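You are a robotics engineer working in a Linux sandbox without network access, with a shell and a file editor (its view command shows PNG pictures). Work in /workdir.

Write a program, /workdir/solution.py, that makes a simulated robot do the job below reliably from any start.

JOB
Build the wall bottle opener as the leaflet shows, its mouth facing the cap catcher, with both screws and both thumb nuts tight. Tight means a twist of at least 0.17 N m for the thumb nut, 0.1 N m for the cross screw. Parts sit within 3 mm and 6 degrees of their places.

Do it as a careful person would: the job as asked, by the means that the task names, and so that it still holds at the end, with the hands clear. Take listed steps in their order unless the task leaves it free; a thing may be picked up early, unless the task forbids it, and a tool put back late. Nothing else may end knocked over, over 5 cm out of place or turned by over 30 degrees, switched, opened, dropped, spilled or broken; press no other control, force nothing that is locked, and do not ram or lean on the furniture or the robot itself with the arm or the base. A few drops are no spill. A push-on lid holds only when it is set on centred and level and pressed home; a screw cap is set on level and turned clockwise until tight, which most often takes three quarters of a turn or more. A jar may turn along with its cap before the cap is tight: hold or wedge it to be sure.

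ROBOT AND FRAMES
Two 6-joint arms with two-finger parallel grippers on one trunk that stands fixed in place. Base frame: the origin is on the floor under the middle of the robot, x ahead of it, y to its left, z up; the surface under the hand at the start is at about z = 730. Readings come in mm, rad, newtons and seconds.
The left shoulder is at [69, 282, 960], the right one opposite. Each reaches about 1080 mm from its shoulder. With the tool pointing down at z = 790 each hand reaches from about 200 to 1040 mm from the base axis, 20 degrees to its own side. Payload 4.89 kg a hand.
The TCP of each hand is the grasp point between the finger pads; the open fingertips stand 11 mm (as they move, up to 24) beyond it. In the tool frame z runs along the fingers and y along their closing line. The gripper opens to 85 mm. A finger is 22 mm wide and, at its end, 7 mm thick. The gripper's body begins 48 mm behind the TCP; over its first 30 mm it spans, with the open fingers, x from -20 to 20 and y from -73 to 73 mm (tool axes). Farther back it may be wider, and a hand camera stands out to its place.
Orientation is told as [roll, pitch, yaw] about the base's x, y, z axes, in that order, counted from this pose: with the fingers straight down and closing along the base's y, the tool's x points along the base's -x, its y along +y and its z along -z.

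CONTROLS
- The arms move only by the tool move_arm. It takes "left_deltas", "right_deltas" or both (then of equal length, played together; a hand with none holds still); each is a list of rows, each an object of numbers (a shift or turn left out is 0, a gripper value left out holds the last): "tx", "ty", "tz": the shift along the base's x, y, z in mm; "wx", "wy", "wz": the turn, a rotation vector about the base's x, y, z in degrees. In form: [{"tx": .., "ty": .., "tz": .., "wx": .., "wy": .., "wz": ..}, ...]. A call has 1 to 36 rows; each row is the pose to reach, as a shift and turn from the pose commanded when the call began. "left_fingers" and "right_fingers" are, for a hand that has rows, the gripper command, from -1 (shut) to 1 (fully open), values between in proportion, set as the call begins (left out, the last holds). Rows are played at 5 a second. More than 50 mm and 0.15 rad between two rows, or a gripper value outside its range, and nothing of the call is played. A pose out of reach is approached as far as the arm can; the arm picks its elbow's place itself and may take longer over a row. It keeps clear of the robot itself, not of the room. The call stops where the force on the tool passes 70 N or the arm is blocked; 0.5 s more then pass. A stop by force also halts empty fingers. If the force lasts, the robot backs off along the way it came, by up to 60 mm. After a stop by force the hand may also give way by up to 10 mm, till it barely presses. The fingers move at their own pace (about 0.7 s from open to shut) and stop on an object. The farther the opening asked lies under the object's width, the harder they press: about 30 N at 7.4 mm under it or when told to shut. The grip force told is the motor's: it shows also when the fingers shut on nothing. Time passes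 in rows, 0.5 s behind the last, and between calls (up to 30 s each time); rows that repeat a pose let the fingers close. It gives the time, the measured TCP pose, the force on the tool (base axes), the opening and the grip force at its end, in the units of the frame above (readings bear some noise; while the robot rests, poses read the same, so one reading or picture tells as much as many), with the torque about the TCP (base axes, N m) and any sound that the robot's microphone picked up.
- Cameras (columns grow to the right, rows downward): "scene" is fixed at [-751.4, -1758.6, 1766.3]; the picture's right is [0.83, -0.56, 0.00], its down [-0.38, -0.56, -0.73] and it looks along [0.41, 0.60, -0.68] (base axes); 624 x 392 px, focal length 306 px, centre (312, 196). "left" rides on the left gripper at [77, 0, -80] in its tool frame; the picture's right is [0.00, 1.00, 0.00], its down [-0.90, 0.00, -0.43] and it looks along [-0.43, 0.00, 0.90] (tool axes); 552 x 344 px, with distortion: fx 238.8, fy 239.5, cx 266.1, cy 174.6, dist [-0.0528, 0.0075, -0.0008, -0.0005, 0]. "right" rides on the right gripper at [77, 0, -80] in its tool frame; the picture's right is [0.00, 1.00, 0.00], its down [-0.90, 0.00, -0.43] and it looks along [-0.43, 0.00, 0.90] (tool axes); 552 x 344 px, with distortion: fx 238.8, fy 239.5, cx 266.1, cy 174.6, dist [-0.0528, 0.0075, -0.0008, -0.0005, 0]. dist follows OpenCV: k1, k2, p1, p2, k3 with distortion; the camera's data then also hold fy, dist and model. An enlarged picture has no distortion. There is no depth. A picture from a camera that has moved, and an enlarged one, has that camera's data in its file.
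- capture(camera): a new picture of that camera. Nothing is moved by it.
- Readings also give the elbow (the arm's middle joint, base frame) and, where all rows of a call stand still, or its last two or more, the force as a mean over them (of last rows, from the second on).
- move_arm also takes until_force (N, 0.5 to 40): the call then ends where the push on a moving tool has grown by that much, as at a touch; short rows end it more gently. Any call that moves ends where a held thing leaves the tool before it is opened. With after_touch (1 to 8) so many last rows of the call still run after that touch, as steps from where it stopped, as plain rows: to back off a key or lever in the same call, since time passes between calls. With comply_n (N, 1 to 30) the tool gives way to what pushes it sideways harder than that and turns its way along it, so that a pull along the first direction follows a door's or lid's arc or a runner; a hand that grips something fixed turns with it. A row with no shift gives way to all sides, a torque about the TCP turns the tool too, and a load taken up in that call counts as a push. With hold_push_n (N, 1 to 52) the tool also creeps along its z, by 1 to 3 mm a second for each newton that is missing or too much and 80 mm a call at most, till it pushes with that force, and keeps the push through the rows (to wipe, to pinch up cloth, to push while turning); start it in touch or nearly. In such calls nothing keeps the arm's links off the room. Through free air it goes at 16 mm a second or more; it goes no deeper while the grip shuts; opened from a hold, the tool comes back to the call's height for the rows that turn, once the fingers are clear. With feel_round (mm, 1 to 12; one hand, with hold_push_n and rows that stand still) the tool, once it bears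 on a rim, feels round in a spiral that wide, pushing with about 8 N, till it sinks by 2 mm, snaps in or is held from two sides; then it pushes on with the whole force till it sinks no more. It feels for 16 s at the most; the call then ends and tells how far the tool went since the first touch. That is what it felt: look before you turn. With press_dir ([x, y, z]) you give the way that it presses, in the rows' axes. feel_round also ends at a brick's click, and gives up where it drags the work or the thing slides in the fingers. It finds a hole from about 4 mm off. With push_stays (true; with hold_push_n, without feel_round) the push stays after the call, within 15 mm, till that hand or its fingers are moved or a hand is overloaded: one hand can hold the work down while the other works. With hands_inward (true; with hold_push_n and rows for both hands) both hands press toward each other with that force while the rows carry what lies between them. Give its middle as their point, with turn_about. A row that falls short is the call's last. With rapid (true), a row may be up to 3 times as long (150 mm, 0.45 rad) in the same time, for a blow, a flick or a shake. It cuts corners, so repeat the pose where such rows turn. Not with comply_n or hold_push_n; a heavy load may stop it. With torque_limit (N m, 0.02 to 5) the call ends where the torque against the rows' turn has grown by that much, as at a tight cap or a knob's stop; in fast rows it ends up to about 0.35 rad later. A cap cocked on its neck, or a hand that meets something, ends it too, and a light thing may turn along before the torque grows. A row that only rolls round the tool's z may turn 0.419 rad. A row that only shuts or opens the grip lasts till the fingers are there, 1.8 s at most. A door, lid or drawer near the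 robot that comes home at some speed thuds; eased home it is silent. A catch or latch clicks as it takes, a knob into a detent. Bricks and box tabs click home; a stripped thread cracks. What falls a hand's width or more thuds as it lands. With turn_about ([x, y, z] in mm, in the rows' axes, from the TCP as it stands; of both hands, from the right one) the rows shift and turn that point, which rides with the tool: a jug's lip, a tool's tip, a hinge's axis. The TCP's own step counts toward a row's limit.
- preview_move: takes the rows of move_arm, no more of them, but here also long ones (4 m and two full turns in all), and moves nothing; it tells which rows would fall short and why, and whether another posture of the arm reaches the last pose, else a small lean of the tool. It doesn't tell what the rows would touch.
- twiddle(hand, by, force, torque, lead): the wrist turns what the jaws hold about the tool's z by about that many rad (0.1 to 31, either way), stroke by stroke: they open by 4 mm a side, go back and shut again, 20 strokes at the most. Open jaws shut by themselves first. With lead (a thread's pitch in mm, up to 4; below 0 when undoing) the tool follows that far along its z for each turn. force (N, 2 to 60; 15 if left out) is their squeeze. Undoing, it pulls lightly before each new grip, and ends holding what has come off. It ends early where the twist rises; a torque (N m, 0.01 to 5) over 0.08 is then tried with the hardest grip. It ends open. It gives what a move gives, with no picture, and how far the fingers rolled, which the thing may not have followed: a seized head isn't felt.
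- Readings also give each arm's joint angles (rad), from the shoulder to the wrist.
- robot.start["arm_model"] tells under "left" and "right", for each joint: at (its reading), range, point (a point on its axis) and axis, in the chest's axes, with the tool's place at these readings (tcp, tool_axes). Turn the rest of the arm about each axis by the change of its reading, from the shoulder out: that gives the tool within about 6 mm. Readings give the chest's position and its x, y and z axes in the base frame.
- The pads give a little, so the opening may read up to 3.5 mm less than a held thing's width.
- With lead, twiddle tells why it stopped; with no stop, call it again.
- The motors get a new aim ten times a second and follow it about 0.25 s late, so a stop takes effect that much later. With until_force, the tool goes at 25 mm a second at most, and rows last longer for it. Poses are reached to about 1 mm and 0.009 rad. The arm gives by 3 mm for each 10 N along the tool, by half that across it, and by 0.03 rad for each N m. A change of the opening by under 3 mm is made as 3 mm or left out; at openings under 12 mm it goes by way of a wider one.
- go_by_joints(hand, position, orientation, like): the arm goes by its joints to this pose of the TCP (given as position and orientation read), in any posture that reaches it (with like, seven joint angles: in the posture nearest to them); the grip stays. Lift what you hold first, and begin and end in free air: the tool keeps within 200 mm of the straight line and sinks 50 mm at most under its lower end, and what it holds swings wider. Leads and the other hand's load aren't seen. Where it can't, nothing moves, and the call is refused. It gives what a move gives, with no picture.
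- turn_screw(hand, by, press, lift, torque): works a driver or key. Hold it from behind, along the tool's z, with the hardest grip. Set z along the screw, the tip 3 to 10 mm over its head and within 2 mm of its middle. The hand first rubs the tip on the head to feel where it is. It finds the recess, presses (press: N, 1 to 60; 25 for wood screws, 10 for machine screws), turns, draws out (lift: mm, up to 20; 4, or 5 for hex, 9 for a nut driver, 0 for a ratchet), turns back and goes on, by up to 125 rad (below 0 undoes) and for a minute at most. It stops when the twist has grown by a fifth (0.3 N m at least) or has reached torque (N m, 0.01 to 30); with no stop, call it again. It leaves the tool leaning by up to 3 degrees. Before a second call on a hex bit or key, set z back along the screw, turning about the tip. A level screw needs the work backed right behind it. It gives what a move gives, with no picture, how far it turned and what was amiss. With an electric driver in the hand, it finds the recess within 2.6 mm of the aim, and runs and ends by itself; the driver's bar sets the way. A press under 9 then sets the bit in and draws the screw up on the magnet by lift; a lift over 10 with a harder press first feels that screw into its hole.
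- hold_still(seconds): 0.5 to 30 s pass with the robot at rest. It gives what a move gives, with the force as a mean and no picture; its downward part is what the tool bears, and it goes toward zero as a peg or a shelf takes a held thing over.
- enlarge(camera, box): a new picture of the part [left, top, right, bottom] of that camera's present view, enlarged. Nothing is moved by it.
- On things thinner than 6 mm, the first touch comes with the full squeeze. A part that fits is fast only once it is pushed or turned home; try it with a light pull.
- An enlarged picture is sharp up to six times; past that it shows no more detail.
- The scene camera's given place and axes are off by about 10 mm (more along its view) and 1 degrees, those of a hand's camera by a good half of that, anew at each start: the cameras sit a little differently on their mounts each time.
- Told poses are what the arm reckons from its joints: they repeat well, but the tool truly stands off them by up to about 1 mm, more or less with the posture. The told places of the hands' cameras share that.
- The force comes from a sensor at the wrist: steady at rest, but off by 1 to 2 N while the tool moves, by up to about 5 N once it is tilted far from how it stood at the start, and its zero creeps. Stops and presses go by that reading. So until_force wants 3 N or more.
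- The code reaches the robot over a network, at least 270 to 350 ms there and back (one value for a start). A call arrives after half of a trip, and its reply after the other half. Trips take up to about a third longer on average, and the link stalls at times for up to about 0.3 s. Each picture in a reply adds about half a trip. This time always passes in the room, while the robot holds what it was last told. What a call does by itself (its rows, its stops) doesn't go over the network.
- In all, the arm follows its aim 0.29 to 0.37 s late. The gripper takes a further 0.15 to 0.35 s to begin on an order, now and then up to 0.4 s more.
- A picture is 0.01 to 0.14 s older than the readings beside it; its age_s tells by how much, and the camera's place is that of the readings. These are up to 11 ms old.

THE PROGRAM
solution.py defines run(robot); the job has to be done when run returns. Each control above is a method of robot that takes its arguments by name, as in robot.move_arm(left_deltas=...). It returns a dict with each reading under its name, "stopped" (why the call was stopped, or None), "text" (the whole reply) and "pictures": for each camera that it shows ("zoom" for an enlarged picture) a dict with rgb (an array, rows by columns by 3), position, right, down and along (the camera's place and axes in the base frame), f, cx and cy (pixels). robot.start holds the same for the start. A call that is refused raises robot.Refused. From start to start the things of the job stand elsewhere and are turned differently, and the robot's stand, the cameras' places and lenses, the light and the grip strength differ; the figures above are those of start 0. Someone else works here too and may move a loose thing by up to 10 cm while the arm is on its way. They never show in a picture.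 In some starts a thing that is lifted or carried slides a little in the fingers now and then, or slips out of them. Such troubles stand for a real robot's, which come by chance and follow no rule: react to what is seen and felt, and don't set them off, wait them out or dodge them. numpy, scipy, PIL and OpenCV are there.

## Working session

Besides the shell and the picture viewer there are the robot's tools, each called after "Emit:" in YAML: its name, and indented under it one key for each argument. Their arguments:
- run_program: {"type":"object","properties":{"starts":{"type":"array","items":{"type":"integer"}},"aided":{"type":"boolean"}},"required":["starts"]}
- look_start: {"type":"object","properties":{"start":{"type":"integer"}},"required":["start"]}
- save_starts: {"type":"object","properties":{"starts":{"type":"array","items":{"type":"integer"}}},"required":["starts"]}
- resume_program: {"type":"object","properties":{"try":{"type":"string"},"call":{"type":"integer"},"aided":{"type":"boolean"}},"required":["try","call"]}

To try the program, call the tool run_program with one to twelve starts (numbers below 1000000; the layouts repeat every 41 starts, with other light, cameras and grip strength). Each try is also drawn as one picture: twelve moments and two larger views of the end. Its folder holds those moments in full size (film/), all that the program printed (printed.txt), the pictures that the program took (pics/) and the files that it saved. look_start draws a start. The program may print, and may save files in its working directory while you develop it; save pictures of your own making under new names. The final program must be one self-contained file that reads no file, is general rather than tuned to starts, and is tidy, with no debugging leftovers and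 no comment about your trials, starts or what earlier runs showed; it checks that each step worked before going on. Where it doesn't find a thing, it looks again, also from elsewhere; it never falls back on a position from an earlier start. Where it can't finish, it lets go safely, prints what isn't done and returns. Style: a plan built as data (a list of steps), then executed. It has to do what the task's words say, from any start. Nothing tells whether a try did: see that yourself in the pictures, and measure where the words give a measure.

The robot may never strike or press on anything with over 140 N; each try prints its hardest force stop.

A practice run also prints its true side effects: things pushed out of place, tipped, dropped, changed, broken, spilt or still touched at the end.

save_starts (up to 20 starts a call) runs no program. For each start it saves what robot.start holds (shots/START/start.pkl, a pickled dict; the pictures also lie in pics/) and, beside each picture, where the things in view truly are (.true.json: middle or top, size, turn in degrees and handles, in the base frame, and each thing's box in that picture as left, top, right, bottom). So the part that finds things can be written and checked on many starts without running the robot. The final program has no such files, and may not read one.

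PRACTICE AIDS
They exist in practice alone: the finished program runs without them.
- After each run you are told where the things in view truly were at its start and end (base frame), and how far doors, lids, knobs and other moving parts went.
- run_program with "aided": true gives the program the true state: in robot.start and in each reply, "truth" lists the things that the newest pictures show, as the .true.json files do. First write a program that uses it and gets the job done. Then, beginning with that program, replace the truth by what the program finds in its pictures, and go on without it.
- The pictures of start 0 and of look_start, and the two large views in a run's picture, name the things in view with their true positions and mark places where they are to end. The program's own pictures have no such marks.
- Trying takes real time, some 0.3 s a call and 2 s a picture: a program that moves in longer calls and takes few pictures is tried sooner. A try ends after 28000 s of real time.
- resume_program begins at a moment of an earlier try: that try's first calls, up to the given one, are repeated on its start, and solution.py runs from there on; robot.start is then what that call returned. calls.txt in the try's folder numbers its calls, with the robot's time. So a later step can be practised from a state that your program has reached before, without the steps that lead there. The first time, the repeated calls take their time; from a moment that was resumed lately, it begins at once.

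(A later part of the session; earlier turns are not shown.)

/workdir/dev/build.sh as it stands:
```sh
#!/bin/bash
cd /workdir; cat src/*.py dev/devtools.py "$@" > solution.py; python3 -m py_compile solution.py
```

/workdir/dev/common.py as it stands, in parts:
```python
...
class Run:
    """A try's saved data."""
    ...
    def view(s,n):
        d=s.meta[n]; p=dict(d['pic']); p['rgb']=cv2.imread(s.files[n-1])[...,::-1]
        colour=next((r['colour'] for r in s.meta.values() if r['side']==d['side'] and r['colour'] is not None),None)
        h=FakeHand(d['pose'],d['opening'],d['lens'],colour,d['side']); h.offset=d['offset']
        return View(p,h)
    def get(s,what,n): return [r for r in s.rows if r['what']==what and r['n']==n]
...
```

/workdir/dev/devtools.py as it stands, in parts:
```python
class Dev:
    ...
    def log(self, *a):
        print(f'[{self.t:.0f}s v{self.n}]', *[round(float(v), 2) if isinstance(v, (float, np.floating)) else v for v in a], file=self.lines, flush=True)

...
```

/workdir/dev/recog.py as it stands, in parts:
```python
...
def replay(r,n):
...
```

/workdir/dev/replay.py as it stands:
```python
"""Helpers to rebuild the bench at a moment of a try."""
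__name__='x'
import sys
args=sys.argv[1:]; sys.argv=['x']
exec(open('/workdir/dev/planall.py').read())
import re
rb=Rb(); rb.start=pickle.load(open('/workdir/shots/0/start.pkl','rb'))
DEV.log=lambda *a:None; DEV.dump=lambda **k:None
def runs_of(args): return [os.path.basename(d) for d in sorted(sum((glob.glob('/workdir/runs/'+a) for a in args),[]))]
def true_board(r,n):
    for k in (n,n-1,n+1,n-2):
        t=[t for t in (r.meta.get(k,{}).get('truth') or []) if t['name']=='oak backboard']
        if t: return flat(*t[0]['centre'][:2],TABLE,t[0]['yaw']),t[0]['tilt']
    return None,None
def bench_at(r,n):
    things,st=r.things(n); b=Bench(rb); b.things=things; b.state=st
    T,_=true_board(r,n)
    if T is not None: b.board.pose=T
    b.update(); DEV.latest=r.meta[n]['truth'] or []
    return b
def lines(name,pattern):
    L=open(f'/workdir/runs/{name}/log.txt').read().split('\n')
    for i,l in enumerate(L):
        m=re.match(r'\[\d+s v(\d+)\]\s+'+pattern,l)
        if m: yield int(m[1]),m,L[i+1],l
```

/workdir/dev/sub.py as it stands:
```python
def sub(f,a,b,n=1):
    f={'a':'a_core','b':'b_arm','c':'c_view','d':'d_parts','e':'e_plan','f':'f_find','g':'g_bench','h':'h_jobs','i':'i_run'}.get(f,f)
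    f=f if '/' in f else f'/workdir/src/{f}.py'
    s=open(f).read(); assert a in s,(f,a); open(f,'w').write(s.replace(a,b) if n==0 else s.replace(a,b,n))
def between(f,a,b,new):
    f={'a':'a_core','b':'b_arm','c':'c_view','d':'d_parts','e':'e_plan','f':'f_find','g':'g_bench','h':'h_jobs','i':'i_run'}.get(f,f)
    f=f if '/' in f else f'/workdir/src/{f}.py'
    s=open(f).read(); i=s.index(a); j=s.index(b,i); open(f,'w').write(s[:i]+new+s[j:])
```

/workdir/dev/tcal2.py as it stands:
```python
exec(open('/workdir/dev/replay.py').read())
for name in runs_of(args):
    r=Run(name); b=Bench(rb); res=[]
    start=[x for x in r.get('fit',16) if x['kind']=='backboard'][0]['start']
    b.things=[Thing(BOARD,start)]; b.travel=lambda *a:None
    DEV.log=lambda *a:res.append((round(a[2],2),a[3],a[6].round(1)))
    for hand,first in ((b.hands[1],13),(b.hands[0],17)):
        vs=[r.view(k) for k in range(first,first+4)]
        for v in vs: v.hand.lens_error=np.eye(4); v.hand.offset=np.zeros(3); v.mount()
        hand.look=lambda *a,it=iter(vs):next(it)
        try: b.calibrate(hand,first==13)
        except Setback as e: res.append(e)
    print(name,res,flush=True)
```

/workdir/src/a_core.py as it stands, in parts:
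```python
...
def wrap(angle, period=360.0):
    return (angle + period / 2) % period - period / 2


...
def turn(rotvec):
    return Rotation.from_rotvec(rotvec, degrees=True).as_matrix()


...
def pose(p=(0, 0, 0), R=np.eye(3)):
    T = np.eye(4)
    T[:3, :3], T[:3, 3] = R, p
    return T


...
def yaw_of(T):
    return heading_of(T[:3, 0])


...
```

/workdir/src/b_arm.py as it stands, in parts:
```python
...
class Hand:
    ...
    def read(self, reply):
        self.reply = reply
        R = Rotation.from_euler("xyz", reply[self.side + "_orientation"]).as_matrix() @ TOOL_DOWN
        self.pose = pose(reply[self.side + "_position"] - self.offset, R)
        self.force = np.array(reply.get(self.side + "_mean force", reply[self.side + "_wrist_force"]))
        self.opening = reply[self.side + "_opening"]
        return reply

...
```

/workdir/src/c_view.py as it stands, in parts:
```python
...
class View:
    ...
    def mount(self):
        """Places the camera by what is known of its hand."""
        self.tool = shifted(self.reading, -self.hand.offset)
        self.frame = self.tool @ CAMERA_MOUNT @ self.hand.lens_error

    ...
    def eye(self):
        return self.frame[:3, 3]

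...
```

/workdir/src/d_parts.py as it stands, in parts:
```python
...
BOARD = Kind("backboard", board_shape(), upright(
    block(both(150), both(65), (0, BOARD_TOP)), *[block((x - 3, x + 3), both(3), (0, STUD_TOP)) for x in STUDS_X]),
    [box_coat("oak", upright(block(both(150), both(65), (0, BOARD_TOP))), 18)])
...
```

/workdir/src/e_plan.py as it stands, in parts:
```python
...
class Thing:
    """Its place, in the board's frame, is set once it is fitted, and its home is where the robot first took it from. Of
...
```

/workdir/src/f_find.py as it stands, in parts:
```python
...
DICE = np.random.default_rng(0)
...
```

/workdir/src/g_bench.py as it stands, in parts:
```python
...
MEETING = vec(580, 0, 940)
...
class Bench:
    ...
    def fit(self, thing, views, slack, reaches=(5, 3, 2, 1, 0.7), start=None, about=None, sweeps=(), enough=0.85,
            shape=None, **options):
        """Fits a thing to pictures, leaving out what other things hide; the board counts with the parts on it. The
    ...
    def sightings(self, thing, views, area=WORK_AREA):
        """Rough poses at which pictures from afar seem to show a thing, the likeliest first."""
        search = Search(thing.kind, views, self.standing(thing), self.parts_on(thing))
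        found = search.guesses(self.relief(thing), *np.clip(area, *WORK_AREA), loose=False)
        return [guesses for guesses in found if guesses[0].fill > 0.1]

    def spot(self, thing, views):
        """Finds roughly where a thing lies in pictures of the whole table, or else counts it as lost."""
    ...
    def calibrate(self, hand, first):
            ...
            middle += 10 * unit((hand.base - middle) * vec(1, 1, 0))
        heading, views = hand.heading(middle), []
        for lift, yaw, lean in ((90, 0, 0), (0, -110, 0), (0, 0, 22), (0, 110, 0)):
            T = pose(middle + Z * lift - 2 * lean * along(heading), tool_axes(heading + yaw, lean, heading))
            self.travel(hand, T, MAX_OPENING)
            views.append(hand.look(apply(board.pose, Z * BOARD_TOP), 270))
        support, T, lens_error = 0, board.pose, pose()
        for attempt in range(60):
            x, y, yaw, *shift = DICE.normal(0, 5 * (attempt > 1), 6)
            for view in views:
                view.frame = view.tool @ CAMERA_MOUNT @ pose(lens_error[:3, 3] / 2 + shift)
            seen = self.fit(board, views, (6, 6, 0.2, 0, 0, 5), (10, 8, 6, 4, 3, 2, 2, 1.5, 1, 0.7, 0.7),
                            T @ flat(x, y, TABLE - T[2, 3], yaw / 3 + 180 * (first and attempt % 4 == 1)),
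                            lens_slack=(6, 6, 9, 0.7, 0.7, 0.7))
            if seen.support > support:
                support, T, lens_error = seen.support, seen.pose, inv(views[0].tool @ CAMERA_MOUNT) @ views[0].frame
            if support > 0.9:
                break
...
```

```bash
cd /workdir && cat src/f_find.py; sed -n 1,57p src/h_jobs.py; cat dev/tsurvey.py | head -40
```

```text
# ---------------------------------------------------------------------------------------------------------------------
# Finding things by their colours and outlines
# ---------------------------------------------------------------------------------------------------------------------

ALIKE = {"oak": {"maple"}, "steel": {"black"}}
DICE = np.random.default_rng(0)


@dataclass
class Guess:
    """A pose, the net area in the right colour that it covers, what share of its outline that is, which of the kind's
    rests it is, if any, and the pictures that show it."""
    pose: np.ndarray
    area: float
    fill: float
    rest: int
    views: list


class Search:
    """What some pictures say for and against a kind of thing, apart from the things that are known to be there. The
    colours of the parts that are fitted on it count as its own."""

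    def __init__(self, kind, views, known, fitted=()):
        self.kind, self.views = kind, views
        borne = {coat.material for part in fitted for coat in part.kind.coats} - {"steel"}
        materials = {coat.material for coat in kind.coats} | borne
        materials = materials.union(*[ALIKE.get(material, ()) for material in materials])
        alike = [thing for thing in known if thing.kind is LEAFLET
                 or materials & ({"walnut"} if thing.kind is RACK else {coat.material for coat in thing.kind.coats})]
        self.maps = {}
        for view in views:
            blind = view.outline([box for thing in alike for box in thing.boxes], 5 if kind is SCREW else 2)
            blind |= view.outline([(view.tool, box) for box in view.finger_boxes], 1)
            seen = (~blind).astype(np.float32)
            boxes = [box for thing in known for box in thing.boxes]
            doubt, covered = np.where(view.outline(boxes), np.float32(-0.25), np.float32(-1)), view.outline(boxes, -2)
            shares = [sum(view.share(name, covered) for name in {coat.material} | borne) for coat in kind.coats]
            self.maps[view] = [np.dstack([np.maximum(2 * share - 1, doubt) * seen, seen]) for share in shares]

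    def patches(self, relief, low, high):
        """Parts of a stretch of the table that show the kind's colour, each as points on what lies there."""
        step = np.clip(self.kind.radius / 8, 1.5, 5)
        x, y = np.mgrid[low[0]:high[0]:step, low[1]:high[1]:step]
        floor = np.dstack([x, y, relief.at(np.dstack([x, y]))])
        height = np.median(apply(self.kind.lying(turn(self.kind.rests[0]), 0, 0, 0), self.kind.coats[0].points)[:, 2])
        total = np.zeros(x.shape + (2,))
        for view in self.views:
            total += sample(self.maps[view][0], view.project(floor + Z * height))
        shows = (total[..., 0] > -0.2 * total[..., 1]) & (total[..., 1] > 0.5)
        labels, _ = ndimage.label(ndimage.binary_opening(shows, np.ones((2, 2))))
        sizes = np.bincount(labels.ravel())[1:]
        least = 0.02 * np.linalg.norm(self.kind.coats[0].areas, axis=1).sum() / step ** 2
        return [floor[labels == i + 1] for i in np.argsort(-sizes)[:12] if sizes[i] > least]

    def likeness(self, poses, views):
        """For each pose, the area of the right colour less that of a wrong one, and the area that is seen."""
        total = np.zeros((len(poses), 2))
        for i, coat in enumerate(self.kind.coats):
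            points, areas = carried(poses, coat.points), coat.areas @ np.swapaxes(poses[:, :3, :3], 1, 2)
            for view in views:
                facing = np.maximum(dot(unit(view.eye - points), areas), 0)
                total += (facing[..., None] * sample(self.maps[view][i], view.project(points))).sum(1)
        return total.T / len(views)

    def cover(self, T, views):
        """The same for one pose, as that area and its share of what is seen. A loose part is gone over pixel by
        pixel."""
        if not self.kind.grips:
            area, seen = self.likeness(T[None], views)[:, 0]
            return area, area / max(seen, 1)
        total, foot = np.zeros(2), np.r_[apply(T, self.kind.middle)[:2], TABLE]
        for view in views:
            inside = view.outline([(T @ frame, box) for frame, box in self.kind.bulk])
            total += np.max([layer[inside] for layer in self.maps[view]], axis=0).sum(0) / view.scale(foot) ** 2
        return total[0] / len(views), total[0] / max(total[1], 1)

    def climb(self, poses, views, spread):
        """Moves each pose by ever smaller random steps to where it covers the most of its colour."""
        for shrink in 0.75 ** np.arange(10):
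            steps = DICE.normal(size=(len(poses), 16, 6)) * spread * shrink * (DICE.random((len(poses), 16, 6)) < 0.6)
            steps[:, 0] = 0
            trials = np.repeat(poses[:, None], 16, 1)
            middles = trials[..., :3, :3] @ self.kind.middle + trials[..., :3, 3]
            trials[..., :3, :3] = turn(steps[..., 3:].reshape(-1, 3)).reshape(-1, 16, 3, 3) @ trials[..., :3, :3]
            trials[..., :3, 3] = middles + steps[..., :3] - trials[..., :3, :3] @ self.kind.middle
            scores = self.likeness(trials.reshape(-1, 4, 4), views)[0].reshape(-1, 16)
            poses = trials[np.arange(len(poses)), scores.argmax(1)]
        return poses

    def seeds(self, patch, rest, views):
        """The best few of many poses in one rest that are strewn over a patch, each turned another way."""
        kind = self.kind
        yaws = [0] if kind.spins(rest) else (-3, 0, 3) if kind is LEAFLET else range(0, 360, 15)
        poses = np.array([kind.lying(turn(Z * yaw) @ turn(rest), 0, 0, 0) for yaw in yaws])[np.arange(480) % len(yaws)]
        poses[:, :2, 3] = -poses[:, :2, :3] @ kind.coats[0].points.mean(0)
        poses[:, :3, 3] += patch[DICE.integers(len(patch), size=len(poses))]
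        poses, chosen = poses[np.argsort(-self.likeness(poses, views)[0])], []
        while len(poses) and len(chosen) < 3:
            chosen.append(poses[0])
            for twin in kind.twins[:1] if kind.turned else kind.twins:
                poses = poses[dot(poses[:, :3, :3], (chosen[-1] @ twin)[:3, :3]).sum(1) < 2.5]
        return chosen

    def guesses(self, relief, low, high, loose):
        """For each patch in a stretch of the table, the poses that would explain it; the best come first. A loose thing
        may also lean on others."""
        found, radius = [], self.kind.radius
        spread = vec(radius / 5, radius / 5, 0, 0, 0, 2 if self.kind is LEAFLET else 10)
        for patch in self.patches(relief, low, high):
            probes, centre = patch[None, ::len(patch) // 50 + 1] + Z * 5, patch.mean(0)
            shown = {view: sample(self.maps[view][0], view.project(probes))[0, :, 1].mean() for view in self.views}
            views = [view for view in shown if shown[view] > 0.1]
            views = sorted(views, key=lambda view: -shown[view] ** 2 * view.scale(centre))[:4]
            if views:
                rests, poses = zip(*[(i, T) for i, rest in enumerate(self.kind.rests + self.kind.perches)
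                                     for T in self.seeds(patch, rest, views)])
                poses = self.climb(np.array(poses), views, spread)
                guesses = [Guess(T, *self.cover(T, views), rest, views) for rest, T in zip(rests, poses)]
                if loose:
                    poses = np.array([guess.pose for guess in sorted(guesses, key=lambda guess: -guess.area)[:6]])
                    poses = self.climb(poses, views, spread + vec(0, 0, radius / 8, 12, 12, 0))
                    guesses += [Guess(T, *self.cover(T, views), None, views) for T in poses]
                found.append(sorted(guesses, key=lambda guess: -guess.area))
        return sorted(found, key=lambda guesses: -guesses[0].area)


# ---------------------------------------------------------------------------------------------------------------------
# The jobs
# ---------------------------------------------------------------------------------------------------------------------

FAR_SIDE, KEEP_OUT = (vec(840, -560), vec(1180, 520)), vec(900, 490)
SCREW_TORQUE, NUT_TORQUE = 0.18, 0.25
SCREW_TRAVEL, NUT_TRAVEL = 6.2, STUD_TOP - SLAT_TOP


@dataclass
class Recess:
    """An opening that a part's foot has to enter: the height of its rim over the part's place, the foot's half sizes,
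    the tilts that put one corner ahead along x and y, the height at which the part counts as in, and the corners that
    may lead."""
    rim: float
    half: tuple
    tilts: tuple
    inside: float = 0.0
    corners: tuple = ((1, 1), (1, -1), (-1, 1), (-1, -1))


@dataclass(eq=False)
class Step:
    """What to do and how to tell that it is done. For a part: its place in the board's frame, the recesses that it
    enters, and how far above its place it may stand till it is screwed down. The work can go on without a step that is
    not vital."""
    text: str
    do: object
    done: object
    kind: Kind = None
    place: np.ndarray = None
    recesses: tuple = ()
    travel: float = 0.0
    vital: bool = True

    def goals(self, bench):
        heights = np.linspace(self.travel, 0, 4 if self.travel else 1)
        return [shifted(bench.board.pose @ self.place, Z * height) for height in heights]


def find_leaflets(bench, views):
    """Paper is much like the table in colour, so the leaflet has to show both its colour and its edges. That of the
    next workplace stands in line with it, and the hands keep out of all the room that it may take."""
    def settled(T):
        return bench.fit(Thing(LEAFLET, T), views, (8, 8, 0, 0, 0, 3), (12, 8, 5, 3, 2))

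    search, fits = Search(LEAFLET, views, bench.standing()), []
    for guesses in search.guesses(bench.relief(), *FAR_SIDE, loose=False)[:3]:
        line = settled(guesses[0].pose).pose @ np.array([pose(Y * y) for y in range(-400, 401, 5)])
        fits.append(settled(line[search.likeness(line, views)[0].argmax()]))
    poses = [seen.pose for seen in sorted(fits, key=lambda seen: -seen.support * search.cover(seen.pose, views)[0])[:1]]
    front = poses[0][0, 3] - 15 if poses else KEEP_OUT[0]
    return [Thing(LEAFLET, T) for T in poses + [flat(front, KEEP_OUT[1] + 210, TABLE)]]


"""tsurvey.py RUN... : replays the survey on saved pictures"""
__name__='x'
exec(open('/workdir/dev/planall.py').read())
for name in sys.argv[1:]:
    r=Run(name); things,st=r.things(23); rb=Rb(); rb.start=pickle.load(open('shots/0/start.pkl','rb')); b=Bench(rb)
    views=[r.view(n) for n in range(1,13)]; DEV.truth={}
    for n in range(1,21): DEV.note(r.meta[n])
    b.overview=lambda:views
    def cal(hand,first):
        m=next(m for n,m in r.meta.items() if n>20 and m['side']==hand.side) if any(n>20 and m['side']==hand.side for n,m in r.meta.items()) else None
        for v in views:
            if m and v.hand.side==hand.side: v.hand.lens_error,v.hand.offset=m['lens'],m['offset']
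        b.board.pose=things[0].pose
    b.calibrate=cal
    def sv(bench):
        for t in bench.things:
            e=DEV.error(t.kind,t.pose,list(DEV.truth.values()))
            print('  ',t.kind.name,'LOST'*t.lost,t.middle.round(),e)
    DEV.surveyed=sv
    b.inspect=lambda t:None
    print(name); survey(b,None)
```

```bash
cd /workdir && python3 dev/ov.py 030_start161 3 1 7 8 9 10 11 12; cat dev/ov.py | head -30
```

```text
"""ov.py RUN cols scale n n ... : pictures with the chosen fits drawn; a number with r is drawn raw"""
exec(open('/workdir/dev/common.py').read())
cols,scale=int(sys.argv[2]),float(sys.argv[3]); ims=[];labels=[];runs={}
for a in sys.argv[4:]:
    name,a=a.split(':') if ':' in a else (sys.argv[1],a)
    r=runs.setdefault(name,None) or Run(name); runs[name]=r
    n=int(a.rstrip('r')); v=r.view(n)
    fits=[] if a.endswith('r') else r.get('best',n) or r.get('best',n+1)[:1]
    ims.append(draw(v,[(KINDS[f['kind']].shape,f['pose']) for f in fits])); labels.append(f'{name} v{n} {v.hand.side}')
show(ims,cols,'a',labels,scale)
```

View /workdir/pics/a.png

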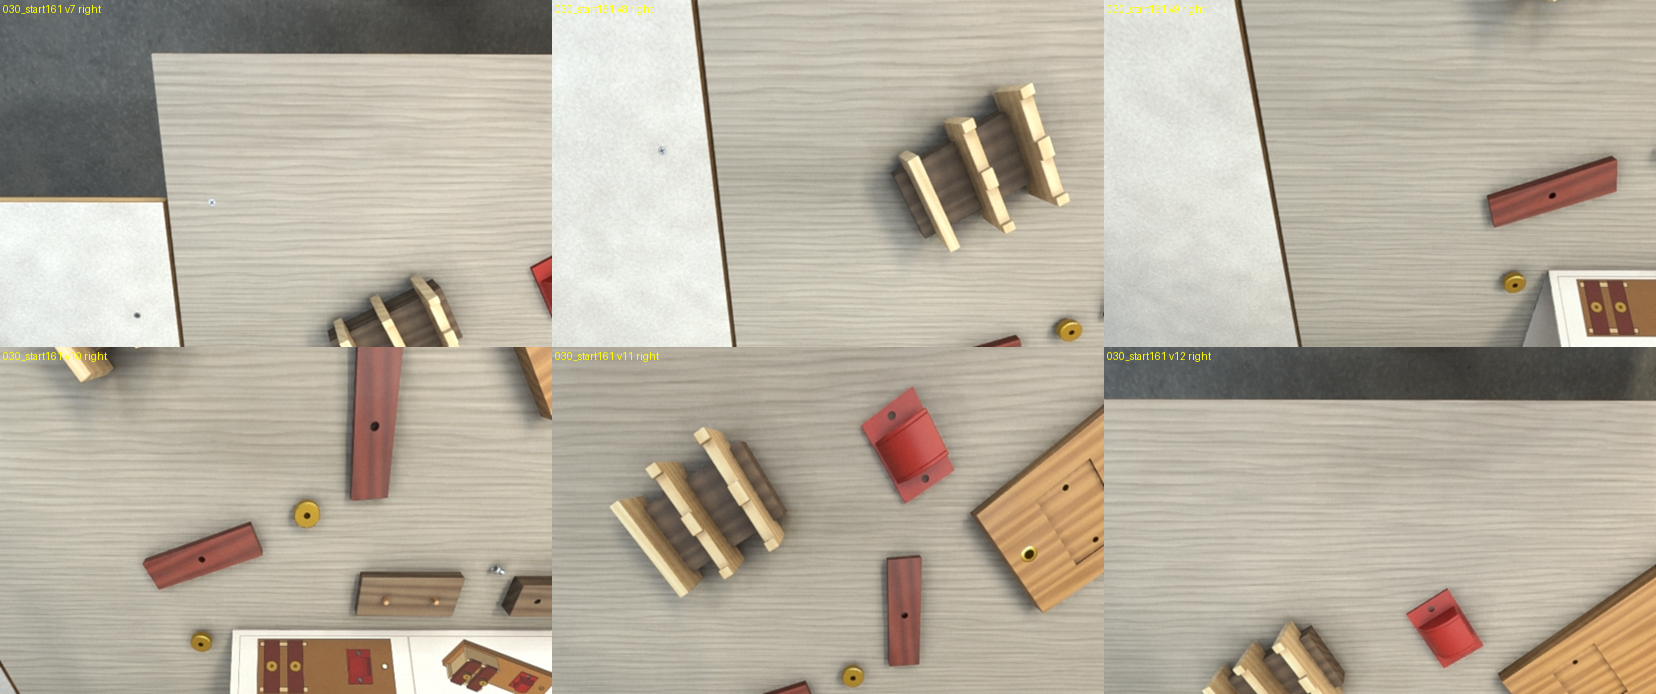

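```bash
cd /workdir && cat > dev/tspot.py <<'E'
exec(open('/workdir/dev/replay.py').read())
for name in runs_of(args[1:]):
    r=Run(name); b=Bench(rb)
    T=[x for x in r.get('fit',20) if x['kind']=='backboard'][0]['start']
    views=[r.view(n) for n in range(1,13)]
    for v in views: v.hand.lens_error=np.eye(4); v.hand.offset=np.zeros(3); v.mount()
    out=[]
    for k in range(int(args[0])):
        t=Thing(BOARD,pose(MEETING),lost=True); b.things=[]; b.spot(t,views)
        out.append((*(inv(T)@t.pose)[:2,3].round().astype(int).tolist(),round(float(wrap(yaw_of(t.pose)-yaw_of(T))))))
    print(name,out,flush=True)
E
time python3 dev/tspot.py 8 '030_start161'; python3 dev/ov.py 030_start161 3 1 1 2 3 4 5 6
```

```text
030_start161 [(-42, -2, 0), (-7, -2, 0), (-7, -2, 0), (-7, -2, 0), (-7, -3, 179), (-7, -2, 0), (-7, -2, 0), (-7, -2, 0)]
real	0m4.433s
user	0m4.380s
sys	0m0.316s
```

View /workdir/pics/a.png

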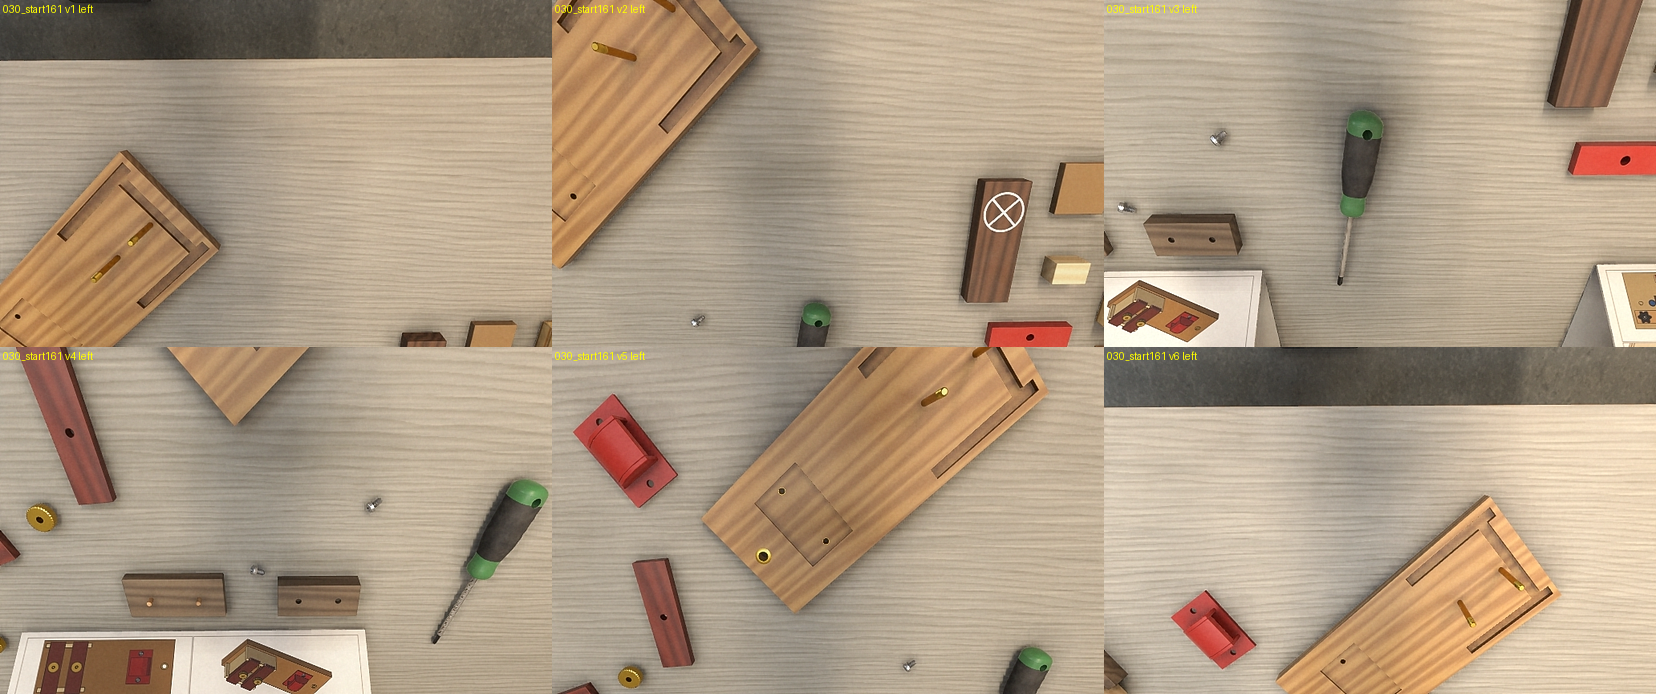

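```bash
cd /workdir && python3 - <<'E'
exec(open('/workdir/dev/sub.py').read())
sub('g','''            x, y, yaw, *shift = DICE.normal(0, 5 * (attempt > 1), 6)
''','''            x, y, yaw, *shift = DICE.normal(0, 5 * (attempt > 1), 6) * (1 + 5 * (attempt % 3 == 0), 1, 1, 1, 1, 1)
''')
E
dev/build.sh; time python3 dev/tcal2.py '030_start161' '030_start161' '030_start161' '030_start161' '030_start161' '030_start161' | cut -c1-200; time python3 dev/tcal2.py '029*' '030*' | cut -c1-200
```

```text
030_start161 [(0.97, 15, array([0. , 0. , 0.3])), (0.98, 1, array([ 0.4, -0.5, -0.2]))]
030_start161 [(0.97, 17, array([0. , 0. , 0.3])), (0.98, 1, array([ 0.4, -0.5, -0.2]))]
030_start161 [(0.97, 9, array([0. , 0. , 0.3])), (0.98, 1, array([ 0.4, -0.5, -0.2]))]
030_start161 [(0.97, 9, array([0. , 0. , 0.3])), (0.98, 1, array([ 0.4, -0.5, -0.2]))]
030_start161 [(0.97, 5, array([0. , 0. , 0.3])), (0.98, 1, array([ 0.4, -0.5, -0.2]))]
030_start161 [(0.97, 7, array([0. , 0. , 0.3])), (0.98, 1, array([ 0.4, -0.5, -0.2]))]
029_start132 [(0.97, 5, array([0. , 0. , 0.1])), (0.94, 1, array([-1.4,  0.3,  0. ]))]
029_start140 [(0.98, 5, array([-0. , -0. , -0.2])), (0.98, 1, array([ 0.9, -0.4,  0.1]))]
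029_start142 [(0.97, 1, array([0. , 0. , 0.2])), (0.97, 1, array([-0.3, -0.3,  0.4]))]
029_start143 [(0.98, 1, array([0., 0., 0.])), (0.9, 1, array([ 0.2, -0.2, -0. ]))]
029_start144 [(0.96, 3, array([0. , 0. , 0.3])), (0.98, 7, array([-0.2, -0.3,  0.1]))]
029_start145 [(0.98, 9, array([-0. , -0. , -0.4])), (0.97, 1, array([0.3, 0.2, 0.3]))]
029_start146 [(0.97, 11, array([0. , 0. , 0.1])), (0.97, 1, array([-0.5, -0.4,  0. ]))]
029_start147 [(0.95, 1, array([0., 0., 0.])), (0.94, 1, array([-0.9, -0.4,  0.2]))]
029_start148 [(0.97, 1, array([0. , 0. , 0.2])), (0.96, 1, array([-0.6,  0.3, -0.1]))]
029_start149 [(0.96, 3, array([0. , 0. , 0.2])), (0.92, 1, array([ 0.7, -0.1,  0.1]))]
029_start150 [(0.96, 1, array([-0. , -0. , -0.3])), (0.96, 1, array([1. , 0.4, 0.1]))]
029_start151 [(0.95, 1, array([-0. , -0. , -0.1])), (0.98, 1, array([-0. ,  1. , -0.1]))]
030_start145 [(0.98, 19, array([0., 0., 0.])), (0.97, 1, array([0.2, 0. , 0.1]))]
030_start149 [(0.97, 9, array([-0. , -0. , -0.1])), (0.93, 1, array([ 0.8, -0.1,  0.2]))]
030_start152 [(0.97, 7, array([0. , 0. , 0.2])), (0.96, 1, array([-0.4, -0.3, -0.1]))]
030_start153 [(0.9, 1, array([0. , 0. , 0.2])), (0.98, 1, array([-0.7, -0.4,  0.1]))]
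030_start154 [(0.96, 1, array([0., 0., 0.])), (0.98, 1, array([-0.3,  0.2, -0.1]))]
030_start155 [(0.98, 8, array([0. , 0. , 0.3])), (0.96, 1, array([-0.6, -0.3, -0.2]))]
030_start156 [(0.98, 1, array([0. , 0. , 0.4])), (0.97, 7, array([ 1.1, -0.2,  0.1]))]
030_start157 [(0.97, 1, array([0. , 0. , 0.1])), (0.97, 1, array([0.2, 0.2, 0. ]))]
030_start158 [(0.98, 1, array([-0. , -0. , -0.2])), (0.98, 1, array([-0.3, -0.8,  0. ]))]
030_start159 [(0.98, 1, array([0. , 0. , 0.2])), (0.97, 2, array([-0.7,  0.7, -0.2]))]
030_start160 [(0.96, 1, array([0., 0., 0.])), (0.93, 1, array([-0.1,  0.2,  0.4]))]
030_start161 [(0.51, 60, array([0. , 0. , 0.2])), Setback('the board is not where it was seen'), (0.98, 40, array([-29.2,  29.9,  -0.2])), Setback('the board is not where it was seen')]
real	0m13.318s
user	0m13.392s
sys	0m0.107s

real	0m40.776s
user	0m40.747s
sys	0m0.196s
```

```bash
cd /workdir && cat src/a_core.py | sed -n 1,100p; cat dev/rall.py; time python3 dev/tspot.py 12 '030*' '029*' | python3 -c "
import sys,re
bad=n=0
for l in sys.stdin:
    v=eval(l[l.index('['):]); n+=len(v); b=[x for x in v if max(abs(x[0]),abs(x[1]))>16]; bad+=len(b)
    if b: print(l.split()[0],b)
print(bad,n)"
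```

```text
"""Builds the wall bottle opener: opener, screws, catcher panels, slats and thumb nuts, in the leaflet's order."""
import itertools
from collections import Counter
from contextlib import suppress
from dataclasses import dataclass, field
from functools import cached_property

import cv2
import numpy as np
from numpy.linalg import inv
from scipy import ndimage
from scipy.spatial.transform import Rotation

# ---------------------------------------------------------------------------------------------------------------------
# Poses (4 x 4 matrices, mm and degrees)
# ---------------------------------------------------------------------------------------------------------------------

TABLE = 730.0
X, Y, Z = np.eye(3)
TOOL_DOWN = np.diag([-1.0, 1.0, -1.0])


class Setback(Exception):
    """An attempt did not work out; the step may be tried again."""


def vec(*values):
    return np.array(values, float)


def unit(v):
    return v / np.maximum(np.linalg.norm(v, axis=-1, keepdims=True), 1e-12)


def dot(a, b):
    return (a * b).sum(-1)


def wrap(angle, period=360.0):
    return (angle + period / 2) % period - period / 2


def along(heading):
    return vec(np.cos(np.radians(heading)), np.sin(np.radians(heading)), 0)


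def heading_of(v):
    return np.degrees(np.arctan2(v[1], v[0]))


def angle_between(a, b):
    return np.degrees(np.arccos(np.clip(unit(a) @ unit(b), -1, 1)))


def turn(rotvec):
    return Rotation.from_rotvec(rotvec, degrees=True).as_matrix()


def rotvec_of(R):
    return Rotation.from_matrix(R).as_rotvec(degrees=True)


def swing(a, b):
    """The least rotation that takes direction a to direction b."""
    return turn(unit(np.cross(a, b)) * angle_between(a, b))


def pose(p=(0, 0, 0), R=np.eye(3)):
    T = np.eye(4)
    T[:3, :3], T[:3, 3] = R, p
    return T


def flat(x, y, z, yaw=0.0):
    return pose((x, y, z), turn(Z * yaw))


def apply(T, points):
    return np.asarray(points, float) @ T[:3, :3].T + T[:3, 3]


def shifted(T, shift):
    """A pose, or a stack of them, moved by a shift or by a stack of shifts."""
    change = np.zeros(np.shape(shift)[:-1] + (4, 4))
    change[..., :3, 3] = shift
    return T + change


def yaw_of(T):
    return heading_of(T[:3, 0])


def tool_axes(yaw=0.0, lean=0.0, toward=0.0):
    """Fingers down and turned by yaw, then leaned so that they point toward a heading."""
    return turn(-lean * along(toward + 90)) @ turn(Z * yaw) @ TOOL_DOWN


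def gap(A, B):
    """The distance and the angle between two poses."""
    return np.linalg.norm(A[:3, 3] - B[:3, 3]), np.linalg.norm(rotvec_of(A[:3, :3] @ B[:3, :3].T))
"""rall.py KIND RUNGLOB... : re-runs every recognise of a kind; prints the wrong ones"""
exec(open('/workdir/dev/replay.py').read())
tot=bad=0
for name in runs_of(args[1:]):
    r=Run(name)
    for row in r.rows:
        if row['what']=='state' and 'index' in row and args[0]==row['things'][row['index']][0]:
            n=row['n']; b=Bench(rb); b.things=[Thing(KINDS[k],T,place,lost=lost) for k,T,place,lost in row['things']]
            views=[r.view(n-1),r.view(n)]; b.look_at=lambda *a:views; DEV.latest=r.meta[n]['truth'] or []; out={}
            DEV.recognised=lambda bench,thing,views,found,starts:out.update(found=found)
            th=b.things[row['index']]; th.place=None; ok,T=b.recognise(th,row['rough'],())
            ts=[t for t in DEV.latest if DEV.NAMES.get(t['name']) is th.kind]
            if not ts: continue
            m=apply(T,th.kind.middle); t=min(ts,key=lambda t:np.linalg.norm(m-t['centre'])); e=np.linalg.norm(m-t['centre'])
            if np.linalg.norm(apply(row['rough'],th.kind.middle)-t['centre'])>25: continue
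            tot+=1; d=abs(angle_between(T[:3,2],Z)-t['tilt'])
            if e>2.6 or (d>12 and th.kind in (SCREW,NUT)) or ok<0.47 or os.environ.get('ALL'):
                bad+=1; print(name,n,'ok',round(ok,2),m.round(),DEV.error(th.kind,T),flush=True)
print(tot,'cases',bad,'shown')
029_start150 [(-22, 0, 0)]
030_start161 [(18, -7, -1), (-22, -2, 180)]
3 288
real	2m32.362s
user	2m33.733s
sys	0m1.201s
```

```bash
cd /workdir && (time python3 dev/rall.py slat '030*'; python3 dev/rall.py screwdriver '030*'; python3 dev/rall.py opener '030*') 2>&1 | tail -20; python3 - <<'E'
exec(open('/workdir/dev/sub.py').read())
sub('g','''            x, y, yaw, *shift = DICE.normal(0, 5 * (attempt > 1), 6) * (1 + 5 * (attempt % 3 == 0), 1, 1, 1, 1, 1)
''','''            x, y, yaw, *shift = DICE.normal(0, 5 * (attempt > 1), 6) * (1 + 3 * (attempt % 3 == 0), 1, 1, 1, 1, 1)
''')
sub('f','''        """Moves each pose by ever smaller random steps to where it covers the most of its colour."""
        for shrink in 0.75 ** np.arange(10):
            steps = DICE.normal(size=(len(poses), 16, 6)) * spread * shrink * (DICE.random((len(poses), 16, 6)) < 0.6)
            steps[:, 0] = 0
''','''        """Moves each pose by ever smaller random steps, along and across its heading, to where it covers the most of
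        its colour."""
        for shrink in 0.75 ** np.arange(10):
            steps = DICE.normal(size=(len(poses), 16, 6)) * spread * shrink * (DICE.random((len(poses), 16, 6)) < 0.6)
            steps[..., :3] = steps[..., :3] @ turn([-Z * yaw_of(T) for T in poses])
            steps[:, 0] = 0
''')
E
dev/build.sh; time python3 dev/tspot.py 12 '030*' '029*' | python3 -c "
import sys,re
bad=n=0
for l in sys.stdin:
    v=eval(l[l.index('['):]); n+=len(v); b=[x for x in v if max(abs(x[0]),abs(x[1]))>16]; bad+=len(b)
    if b: print(l.split()[0],b)
print(bad,n)"; (time python3 dev/rall.py slat '030*'; python3 dev/rall.py screwdriver '030*'; python3 dev/rall.py opener '030*') 2>&1 | tail -20
```

```text
0 cases 0 shown

real	0m14.629s
user	0m14.654s
sys	0m0.168s
0 cases 0 shown
0 cases 0 shown
029_start148 [(-40, 1, 0), (-30, 1, 0)]
030_start161 [(-22, -2, 180), (-42, -2, 0)]
4 288
0 cases 0 shown

real	0m14.124s
user	0m14.175s
sys	0m0.143s
0 cases 0 shown
0 cases 0 shown
real	2m24.875s
user	2m26.124s
sys	0m1.386s
```

```bash
cd /workdir && cat > dev/tspot2.py <<'E'
exec(open('/workdir/dev/replay.py').read())
for name in runs_of(args[1:]):
    r=Run(name); b=Bench(rb)
    T=[x for x in r.get('fit',20) if x['kind']=='backboard'][0]['start']
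    views=[r.view(n) for n in range(1,13)]
    for v in views: v.hand.lens_error=np.eye(4); v.hand.offset=np.zeros(3); v.mount()
    f=lambda P:(*(inv(T)@P)[:2,3].round().astype(int).tolist(),round(float(wrap(yaw_of(P)-yaw_of(T)))))
    for k in range(int(args[0])):
        t=Thing(BOARD,pose(MEETING),lost=True); b.things=[]
        S=b.sightings(t,views); G=S[0]
        F=[b.fit(t,g.views,(8,8,0,0,0,6),(8,5,3,2,1.5,1),g.pose) for g in G]
        print(name,len(S),[views.index(v)+1 for v in G[0].views],[(f(g.pose),round(g.area),f(x.pose),round(x.support,2)) for g,x in zip(G,F)],flush=True)
E
python3 dev/tspot2.py 12 030_start161 029_start148
```

```text
029_start148 2 [2, 5, 6, 1] [((-7, -4, -1), 12752, (-4, 1, 0), 0.97), ((-9, -3, 179), 12672, (-4, 1, 180), 0.49), ((-146, 73, 136), -757, (-145, 73, 135), 0.13)]
029_start148 1 [2, 5, 6, 1] [((-7, -4, 180), 12715, (-4, 0, 180), 0.39), ((-8, -4, 0), 12574, (-4, 1, 0), 0.97), ((-124, 7, 174), 3592, (-125, 1, -180), 0.34)]
029_start148 1 [2, 5, 6, 1] [((11, -4, 180), 10890, (11, -3, 178), 0.24), ((-24, 5, -6), 9562, (-28, 2, -1), 0.44), ((-26, 7, -7), 9292, (-28, 9, -6), 0.22)]
029_start148 1 [2, 5, 6, 1] [((-7, -4, 180), 12723, (-4, -1, 179), 0.29), ((-24, -4, 0), 11756, (-28, 1, 0), 0.64), ((-13, -10, 171), 8513, (-12, -8, 171), 0.2)]
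029_start148 1 [2, 5, 6, 1] [((-9, -3, -1), 12664, (-4, 1, 0), 0.97), ((-9, -3, 179), 12629, (-4, 1, -180), 0.58), ((-74, 18, -9), 4429, (-75, 15, -7), 0.21)]
029_start148 1 [2, 5, 6, 1] [((-7, -4, 179), 12706, (-4, -1, 179), 0.31), ((-7, -3, -3), 12217, (-4, -4, -2), 0.36), ((-6, 10, -171), 7425, (-6, 9, -172), 0.18)]
029_start148 1 [2, 5, 6, 1] [((-6, -4, 180), 12737, (-4, 1, -180), 0.58), ((-7, -3, -1), 12669, (-4, 1, 0), 0.97), ((-43, 2, -176), 8160, (-41, 1, -180), 0.45)]
029_start148 1 [2, 5, 6, 1] [((-7, -5, 0), 12695, (-4, 1, 0), 0.97), ((-5, -5, 178), 12485, (-4, -3, 178), 0.29), ((-6, 8, 172), 8730, (-5, 6, 173), 0.22)]
029_start148 1 [2, 5, 6, 1] [((-10, -4, 180), 12640, (-4, 1, -180), 0.57), ((-7, -2, -1), 12436, (-4, 1, 0), 0.97), ((-24, -5, 1), 11540, (-30, 1, 0), 0.64)]
029_start148 1 [2, 5, 6, 1] [((-7, -3, -1), 12602, (-4, 1, 0), 0.97), ((-6, 4, 174), 10803, (-6, 3, 174), 0.23), ((-64, 20, -20), 2819, (-61, 20, -20), 0.13)]
029_start148 1 [2, 5, 6, 1] [((-7, -4, 0), 12733, (-4, 1, 0), 0.97), ((-8, -3, 179), 12627, (-4, 1, -180), 0.57), ((-96, 50, -44), 608, (-99, 51, -43), 0.12)]
029_start148 1 [2, 5, 6, 1] [((-7, -4, -1), 12722, (-4, 1, 0), 0.97), ((-7, -3, 179), 12686, (-4, 1, -180), 0.58), ((-123, -53, 43), -403, (-125, -53, 44), 0.1)]
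030_start161 2 [5, 6, 1, 2] [((-10, -8, -180), 9456, (-7, -6, -179), 0.3), ((-27, -7, 0), 8880, (-22, -2, 0), 0.5), ((-7, -7, -163), 3892, (-4, -5, -164), 0.23)]
030_start161 2 [5, 6, 1, 2] [((-9, -4, 178), 9735, (-7, -2, 180), 0.48), ((-7, -4, 4), 6847, (-7, -2, 0), 0.76), ((27, -6, 33), 313, (27, -5, 31), 0.17)]
030_start161 2 [5, 6, 1, 2] [((-7, -8, 0), 9447, (-7, -2, 0), 0.75), ((-4, -7, -1), 9051, (-7, -2, 0), 0.75), ((-26, -7, 180), 8883, (-22, -2, 180), 0.41)]
030_start161 2 [5, 6, 1, 2] [((-8, -7, 180), 9730, (-7, -2, 180), 0.48), ((-12, 3, 0), 7698, (-7, -2, 0), 0.75), ((0, -34, -137), -445, (-1, -35, -136), 0.15)]
030_start161 2 [5, 6, 1, 2] [((-8, -5, 179), 9254, (-7, -2, 180), 0.48), ((-24, -6, -1), 8923, (-22, -2, 0), 0.5), ((5, -3, -142), 656, (5, -3, -143), 0.17)]
030_start161 2 [5, 6, 1, 2] [((-9, -6, 179), 9833, (-7, -2, 180), 0.48), ((-9, -6, -1), 9789, (-7, -2, 0), 0.75), ((22, 9, -154), 1925, (21, 7, -155), 0.18)]
030_start161 1 [5, 6, 1, 2] [((-8, -6, -1), 9901, (-7, -2, 0), 0.75), ((-9, -5, 178), 9827, (-7, -2, 180), 0.48), ((-9, -4, -2), 9662, (-7, -2, 0), 0.75)]
030_start161 1 [5, 6, 1, 2] [((-9, -6, 179), 9951, (-7, -2, 180), 0.48), ((-12, -7, 0), 9706, (-7, -2, 0), 0.75), ((-29, -17, 19), 2690, (-30, -17, 18), 0.21)]
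030_start161 2 [5, 6, 1, 2] [((-10, -5, -1), 9856, (-7, -2, 0), 0.75), ((-9, -4, 178), 9707, (-7, -2, 180), 0.48), ((1, 9, -143), -86, (1, 8, -145), 0.15)]
030_start161 2 [5, 6, 1, 2] [((-10, -7, 179), 9818, (-7, -2, 180), 0.48), ((-25, -7, -1), 8943, (-22, -2, 0), 0.5), ((-24, -7, 179), 8866, (-22, -2, 180), 0.41)]
030_start161 2 [5, 6, 1, 2] [((-9, -5, -1), 9836, (-7, -2, 0), 0.75), ((-29, -7, 180), 8882, (-33, -2, 180), 0.41), ((-18, -12, -166), 3847, (-17, -11, -167), 0.2)]
030_start161 2 [5, 6, 1, 2] [((-9, -5, 178), 9858, (-7, -2, 180), 0.48), ((-10, -6, -1), 9805, (-7, -2, 0), 0.75), ((-2, -9, 30), 1559, (-2, -8, 29), 0.19)]
```

```bash
cd /workdir && python3 - <<'E'
exec(open('/workdir/dev/sub.py').read())
sub('f','''        for shrink in 0.75 ** np.arange(10):
''','''        for shrink in 0.86 ** np.arange(19):
''')
E
dev/build.sh; (time python3 dev/tspot.py 12 '030*' '029*' | python3 -c "
import sys,re
bad=n=0
for l in sys.stdin:
    v=eval(l[l.index('['):]); n+=len(v); b=[x for x in v if max(abs(x[0]),abs(x[1]))>16]; bad+=len(b)
    if b: print(l.split()[0],b)
print(bad,n)") 2>&1 & ls runs | awk -F_ '{print $1}' | uniq -c | tail -12; for r in 022 023 024 025 026 027 028; do python3 - <<E
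import glob,pickle,os
d=sorted(glob.glob('/workdir/runs/${r}_*'))
print('$r',len(d),[os.popen('grep -c "err" '+x+'/log.txt').read().strip() for x in d[:2]])
E
done; wait
```

```text
      3 019
      4 020
      2 021
     12 022
      6 023
     12 024
     12 025
     12 026
     12 027
     12 028
     12 029
     12 030
022 12 ['211', '153']
023 6 ['32', '29']
024 12 ['59', '191']
025 12 ['140', '172']
026 12 ['164', '136']
027 12 ['145', '159']
028 12 ['0', '0']
0 288

real	3m19.803s
user	3m17.559s
sys	0m1.786s
```

```bash
cd /workdir && (for k in slat screwdriver opener "side panel"; do echo == $k; python3 dev/rall.py "$k" '027*'; done > /tmp/a.txt 2>&1 & for k in screw "thumb nut" "bottom panel"; do echo == $k; python3 dev/rall.py "$k" '027*'; done > /tmp/b.txt 2>&1; wait; cat /tmp/a.txt /tmp/b.txt | cut -c1-200)
```

```text
== slat
29 cases 0 shown
== screwdriver
027_start102 22 ok 0.68 [770. 282. 741.] err [-0.6 -1.8 -4. ] yaw -0 tilt 86/0
027_start102 63 ok 0.68 [771. 282. 741.] err [-0.4 -1.7 -4. ] yaw -1 tilt 86/0
027_start102 95 ok 0.54 [775. 280. 744.] err [ 1.5 -3.6  0.8] yaw -2 tilt 87/79
027_start108 22 ok 0.62 [835. 466. 741.] err [-2.3  0.5 -3.7] yaw -0 tilt 86/0
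027_start111 119 ok 0.52 [917. 333. 743.] err [-0.4  0.1  5.3] yaw -0 tilt 87/173
027_start113 107 ok 0.61 [499. 176. 744.] err [2.3 1.1 5.8] yaw 0 tilt 87/173
027_start113 109 ok 0.55 [501. 177. 744.] err [4.1 1.8 5.8] yaw 1 tilt 87/173
027_start113 115 ok 0.52 [491. 201. 744.] err [-0.1  4.8  0.8] yaw -3 tilt 87/79
027_start115 95 ok 0.67 [750. 453. 744.] err [-3.9 -2.1  3. ] yaw -3 tilt 87/115
027_start117 102 ok 0.61 [797. 326. 744.] err [-1.6 -0.3  5.8] yaw 1 tilt 87/173
027_start118 22 ok 0.6 [854. 218. 744.] err [-3.6  0.7 -1.2] yaw -1 tilt 87/0
027_start118 63 ok 0.58 [854. 218. 744.] err [-3.7  1.  -1.2] yaw -1 tilt 87/0
027_start118 95 ok 0.56 [852. 216. 746.] err [-3.6  0.9  7.9] yaw -0 tilt 87/173
027_start120 111 ok 0.54 [942. 352. 744.] err [0.1 0.9 5.8] yaw 1 tilt 87/173
027_start122 101 ok 0.61 [645.  42. 744.] err [-1.2  0.9  5.8] yaw -0 tilt 87/173
027_start122 107 ok 0.59 [771. 222. 744.] err [-1.   0.6  5.8] yaw 0 tilt 87/173
027_start122 111 ok 0.6 [765. 222. 744.] err [-1.5  0.7  5.8] yaw 0 tilt 87/173
027_start88 109 ok 0.59 [677. 201. 744.] err [-1.7  1.6  5.8] yaw 0 tilt 87/173
027_start99 125 ok 0.56 [704. 279. 744.] err [ 0.5 -5.1  0.8] yaw -3 tilt 87/79
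027_start99 169 ok 0.56 [744. 300. 744.] err [-1.6  2.8  1.8] yaw 4 tilt 87/101
45 cases 20 shown
== opener
13 cases 0 shown
== side panel
24 cases 0 shown
== screw
64 cases 0 shown
== thumb nut
39 cases 0 shown
== bottom panel
13 cases 0 shown
```

```bash
cd /workdir && cat dev/build.sh; cp src/f_find.py /tmp/f_new.py; cp old/src_ctx11a/f_find.py src/f_find.py; dev/build.sh; python3 dev/rall.py screwdriver '027*' | cut -c1-200 | tail -22; cp /tmp/f_new.py src/f_find.py; dev/build.sh; python3 dev/names.py | grep -v "unused local"; for f in src/*.py; do awk 'length>120 && !/# DEV$/ {print FILENAME":"NR}' $f; done
```

```text
#!/bin/bash
cd /workdir; cat src/*.py dev/devtools.py "$@" > solution.py; python3 -m py_compile solution.py
027_start102 22 ok 0.68 [770. 282. 741.] err [-0.6 -1.8 -4. ] yaw -0 tilt 86/0
027_start102 63 ok 0.68 [771. 282. 741.] err [-0.4 -1.7 -4. ] yaw -1 tilt 86/0
027_start102 95 ok 0.56 [774. 279. 744.] err [-0.4 -4.8  0.8] yaw -2 tilt 87/79
027_start111 119 ok 0.52 [917. 333. 743.] err [-0.4  0.1  5.3] yaw -0 tilt 87/173
027_start113 107 ok 0.61 [500. 177. 744.] err [3.2 1.9 5.8] yaw 0 tilt 87/173
027_start113 109 ok 0.55 [500. 176. 744.] err [2.7 1.1 5.8] yaw 0 tilt 87/173
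027_start113 115 ok 0.52 [491. 201. 744.] err [-0.1  4.8  0.8] yaw -3 tilt 87/79
027_start115 95 ok 0.67 [750. 453. 744.] err [-3.9 -2.1  3. ] yaw -3 tilt 87/115
027_start117 102 ok 0.63 [794. 325. 746.] err [-4.6 -0.5  8. ] yaw 1 tilt 87/173
027_start118 22 ok 0.6 [854. 218. 744.] err [-3.6  0.7 -1.2] yaw -1 tilt 87/0
027_start118 95 ok 0.56 [852. 216. 746.] err [-3.6  0.9  7.9] yaw -0 tilt 87/173
027_start120 22 ok 0.62 [937. 352. 742.] err [-0.7  0.3 -3. ] yaw 0 tilt 87/0
027_start120 111 ok 0.53 [942. 352. 744.] err [0.  0.9 5.8] yaw 1 tilt 87/173
027_start122 67 ok 0.61 [767. 222. 744.] err [-4.8 -1.3 -1.2] yaw -0 tilt 87/0
027_start122 101 ok 0.6 [645.  42. 744.] err [-1.2  0.9  5.8] yaw -0 tilt 87/173
027_start122 107 ok 0.59 [771. 222. 744.] err [-1.   0.6  5.8] yaw 0 tilt 87/173
027_start122 111 ok 0.62 [763. 221. 744.] err [-4.5  0.1  5.8] yaw 0 tilt 88/173
027_start88 109 ok 0.58 [677. 201. 744.] err [-1.7  1.6  5.8] yaw 0 tilt 87/173
027_start99 125 ok 0.55 [704. 279. 744.] err [ 0.4 -5.1  0.8] yaw -3 tilt 87/79
027_start99 169 ok 0.55 [744. 300. 744.] err [-1.6  2.8  1.8] yaw 4 tilt 87/101
45 cases 20 shown
unused globals ['SIDE_X', 'run']
unused methods []
unread attrs ['calls']
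unknown attrs ['NAMES']
long lines 21
```

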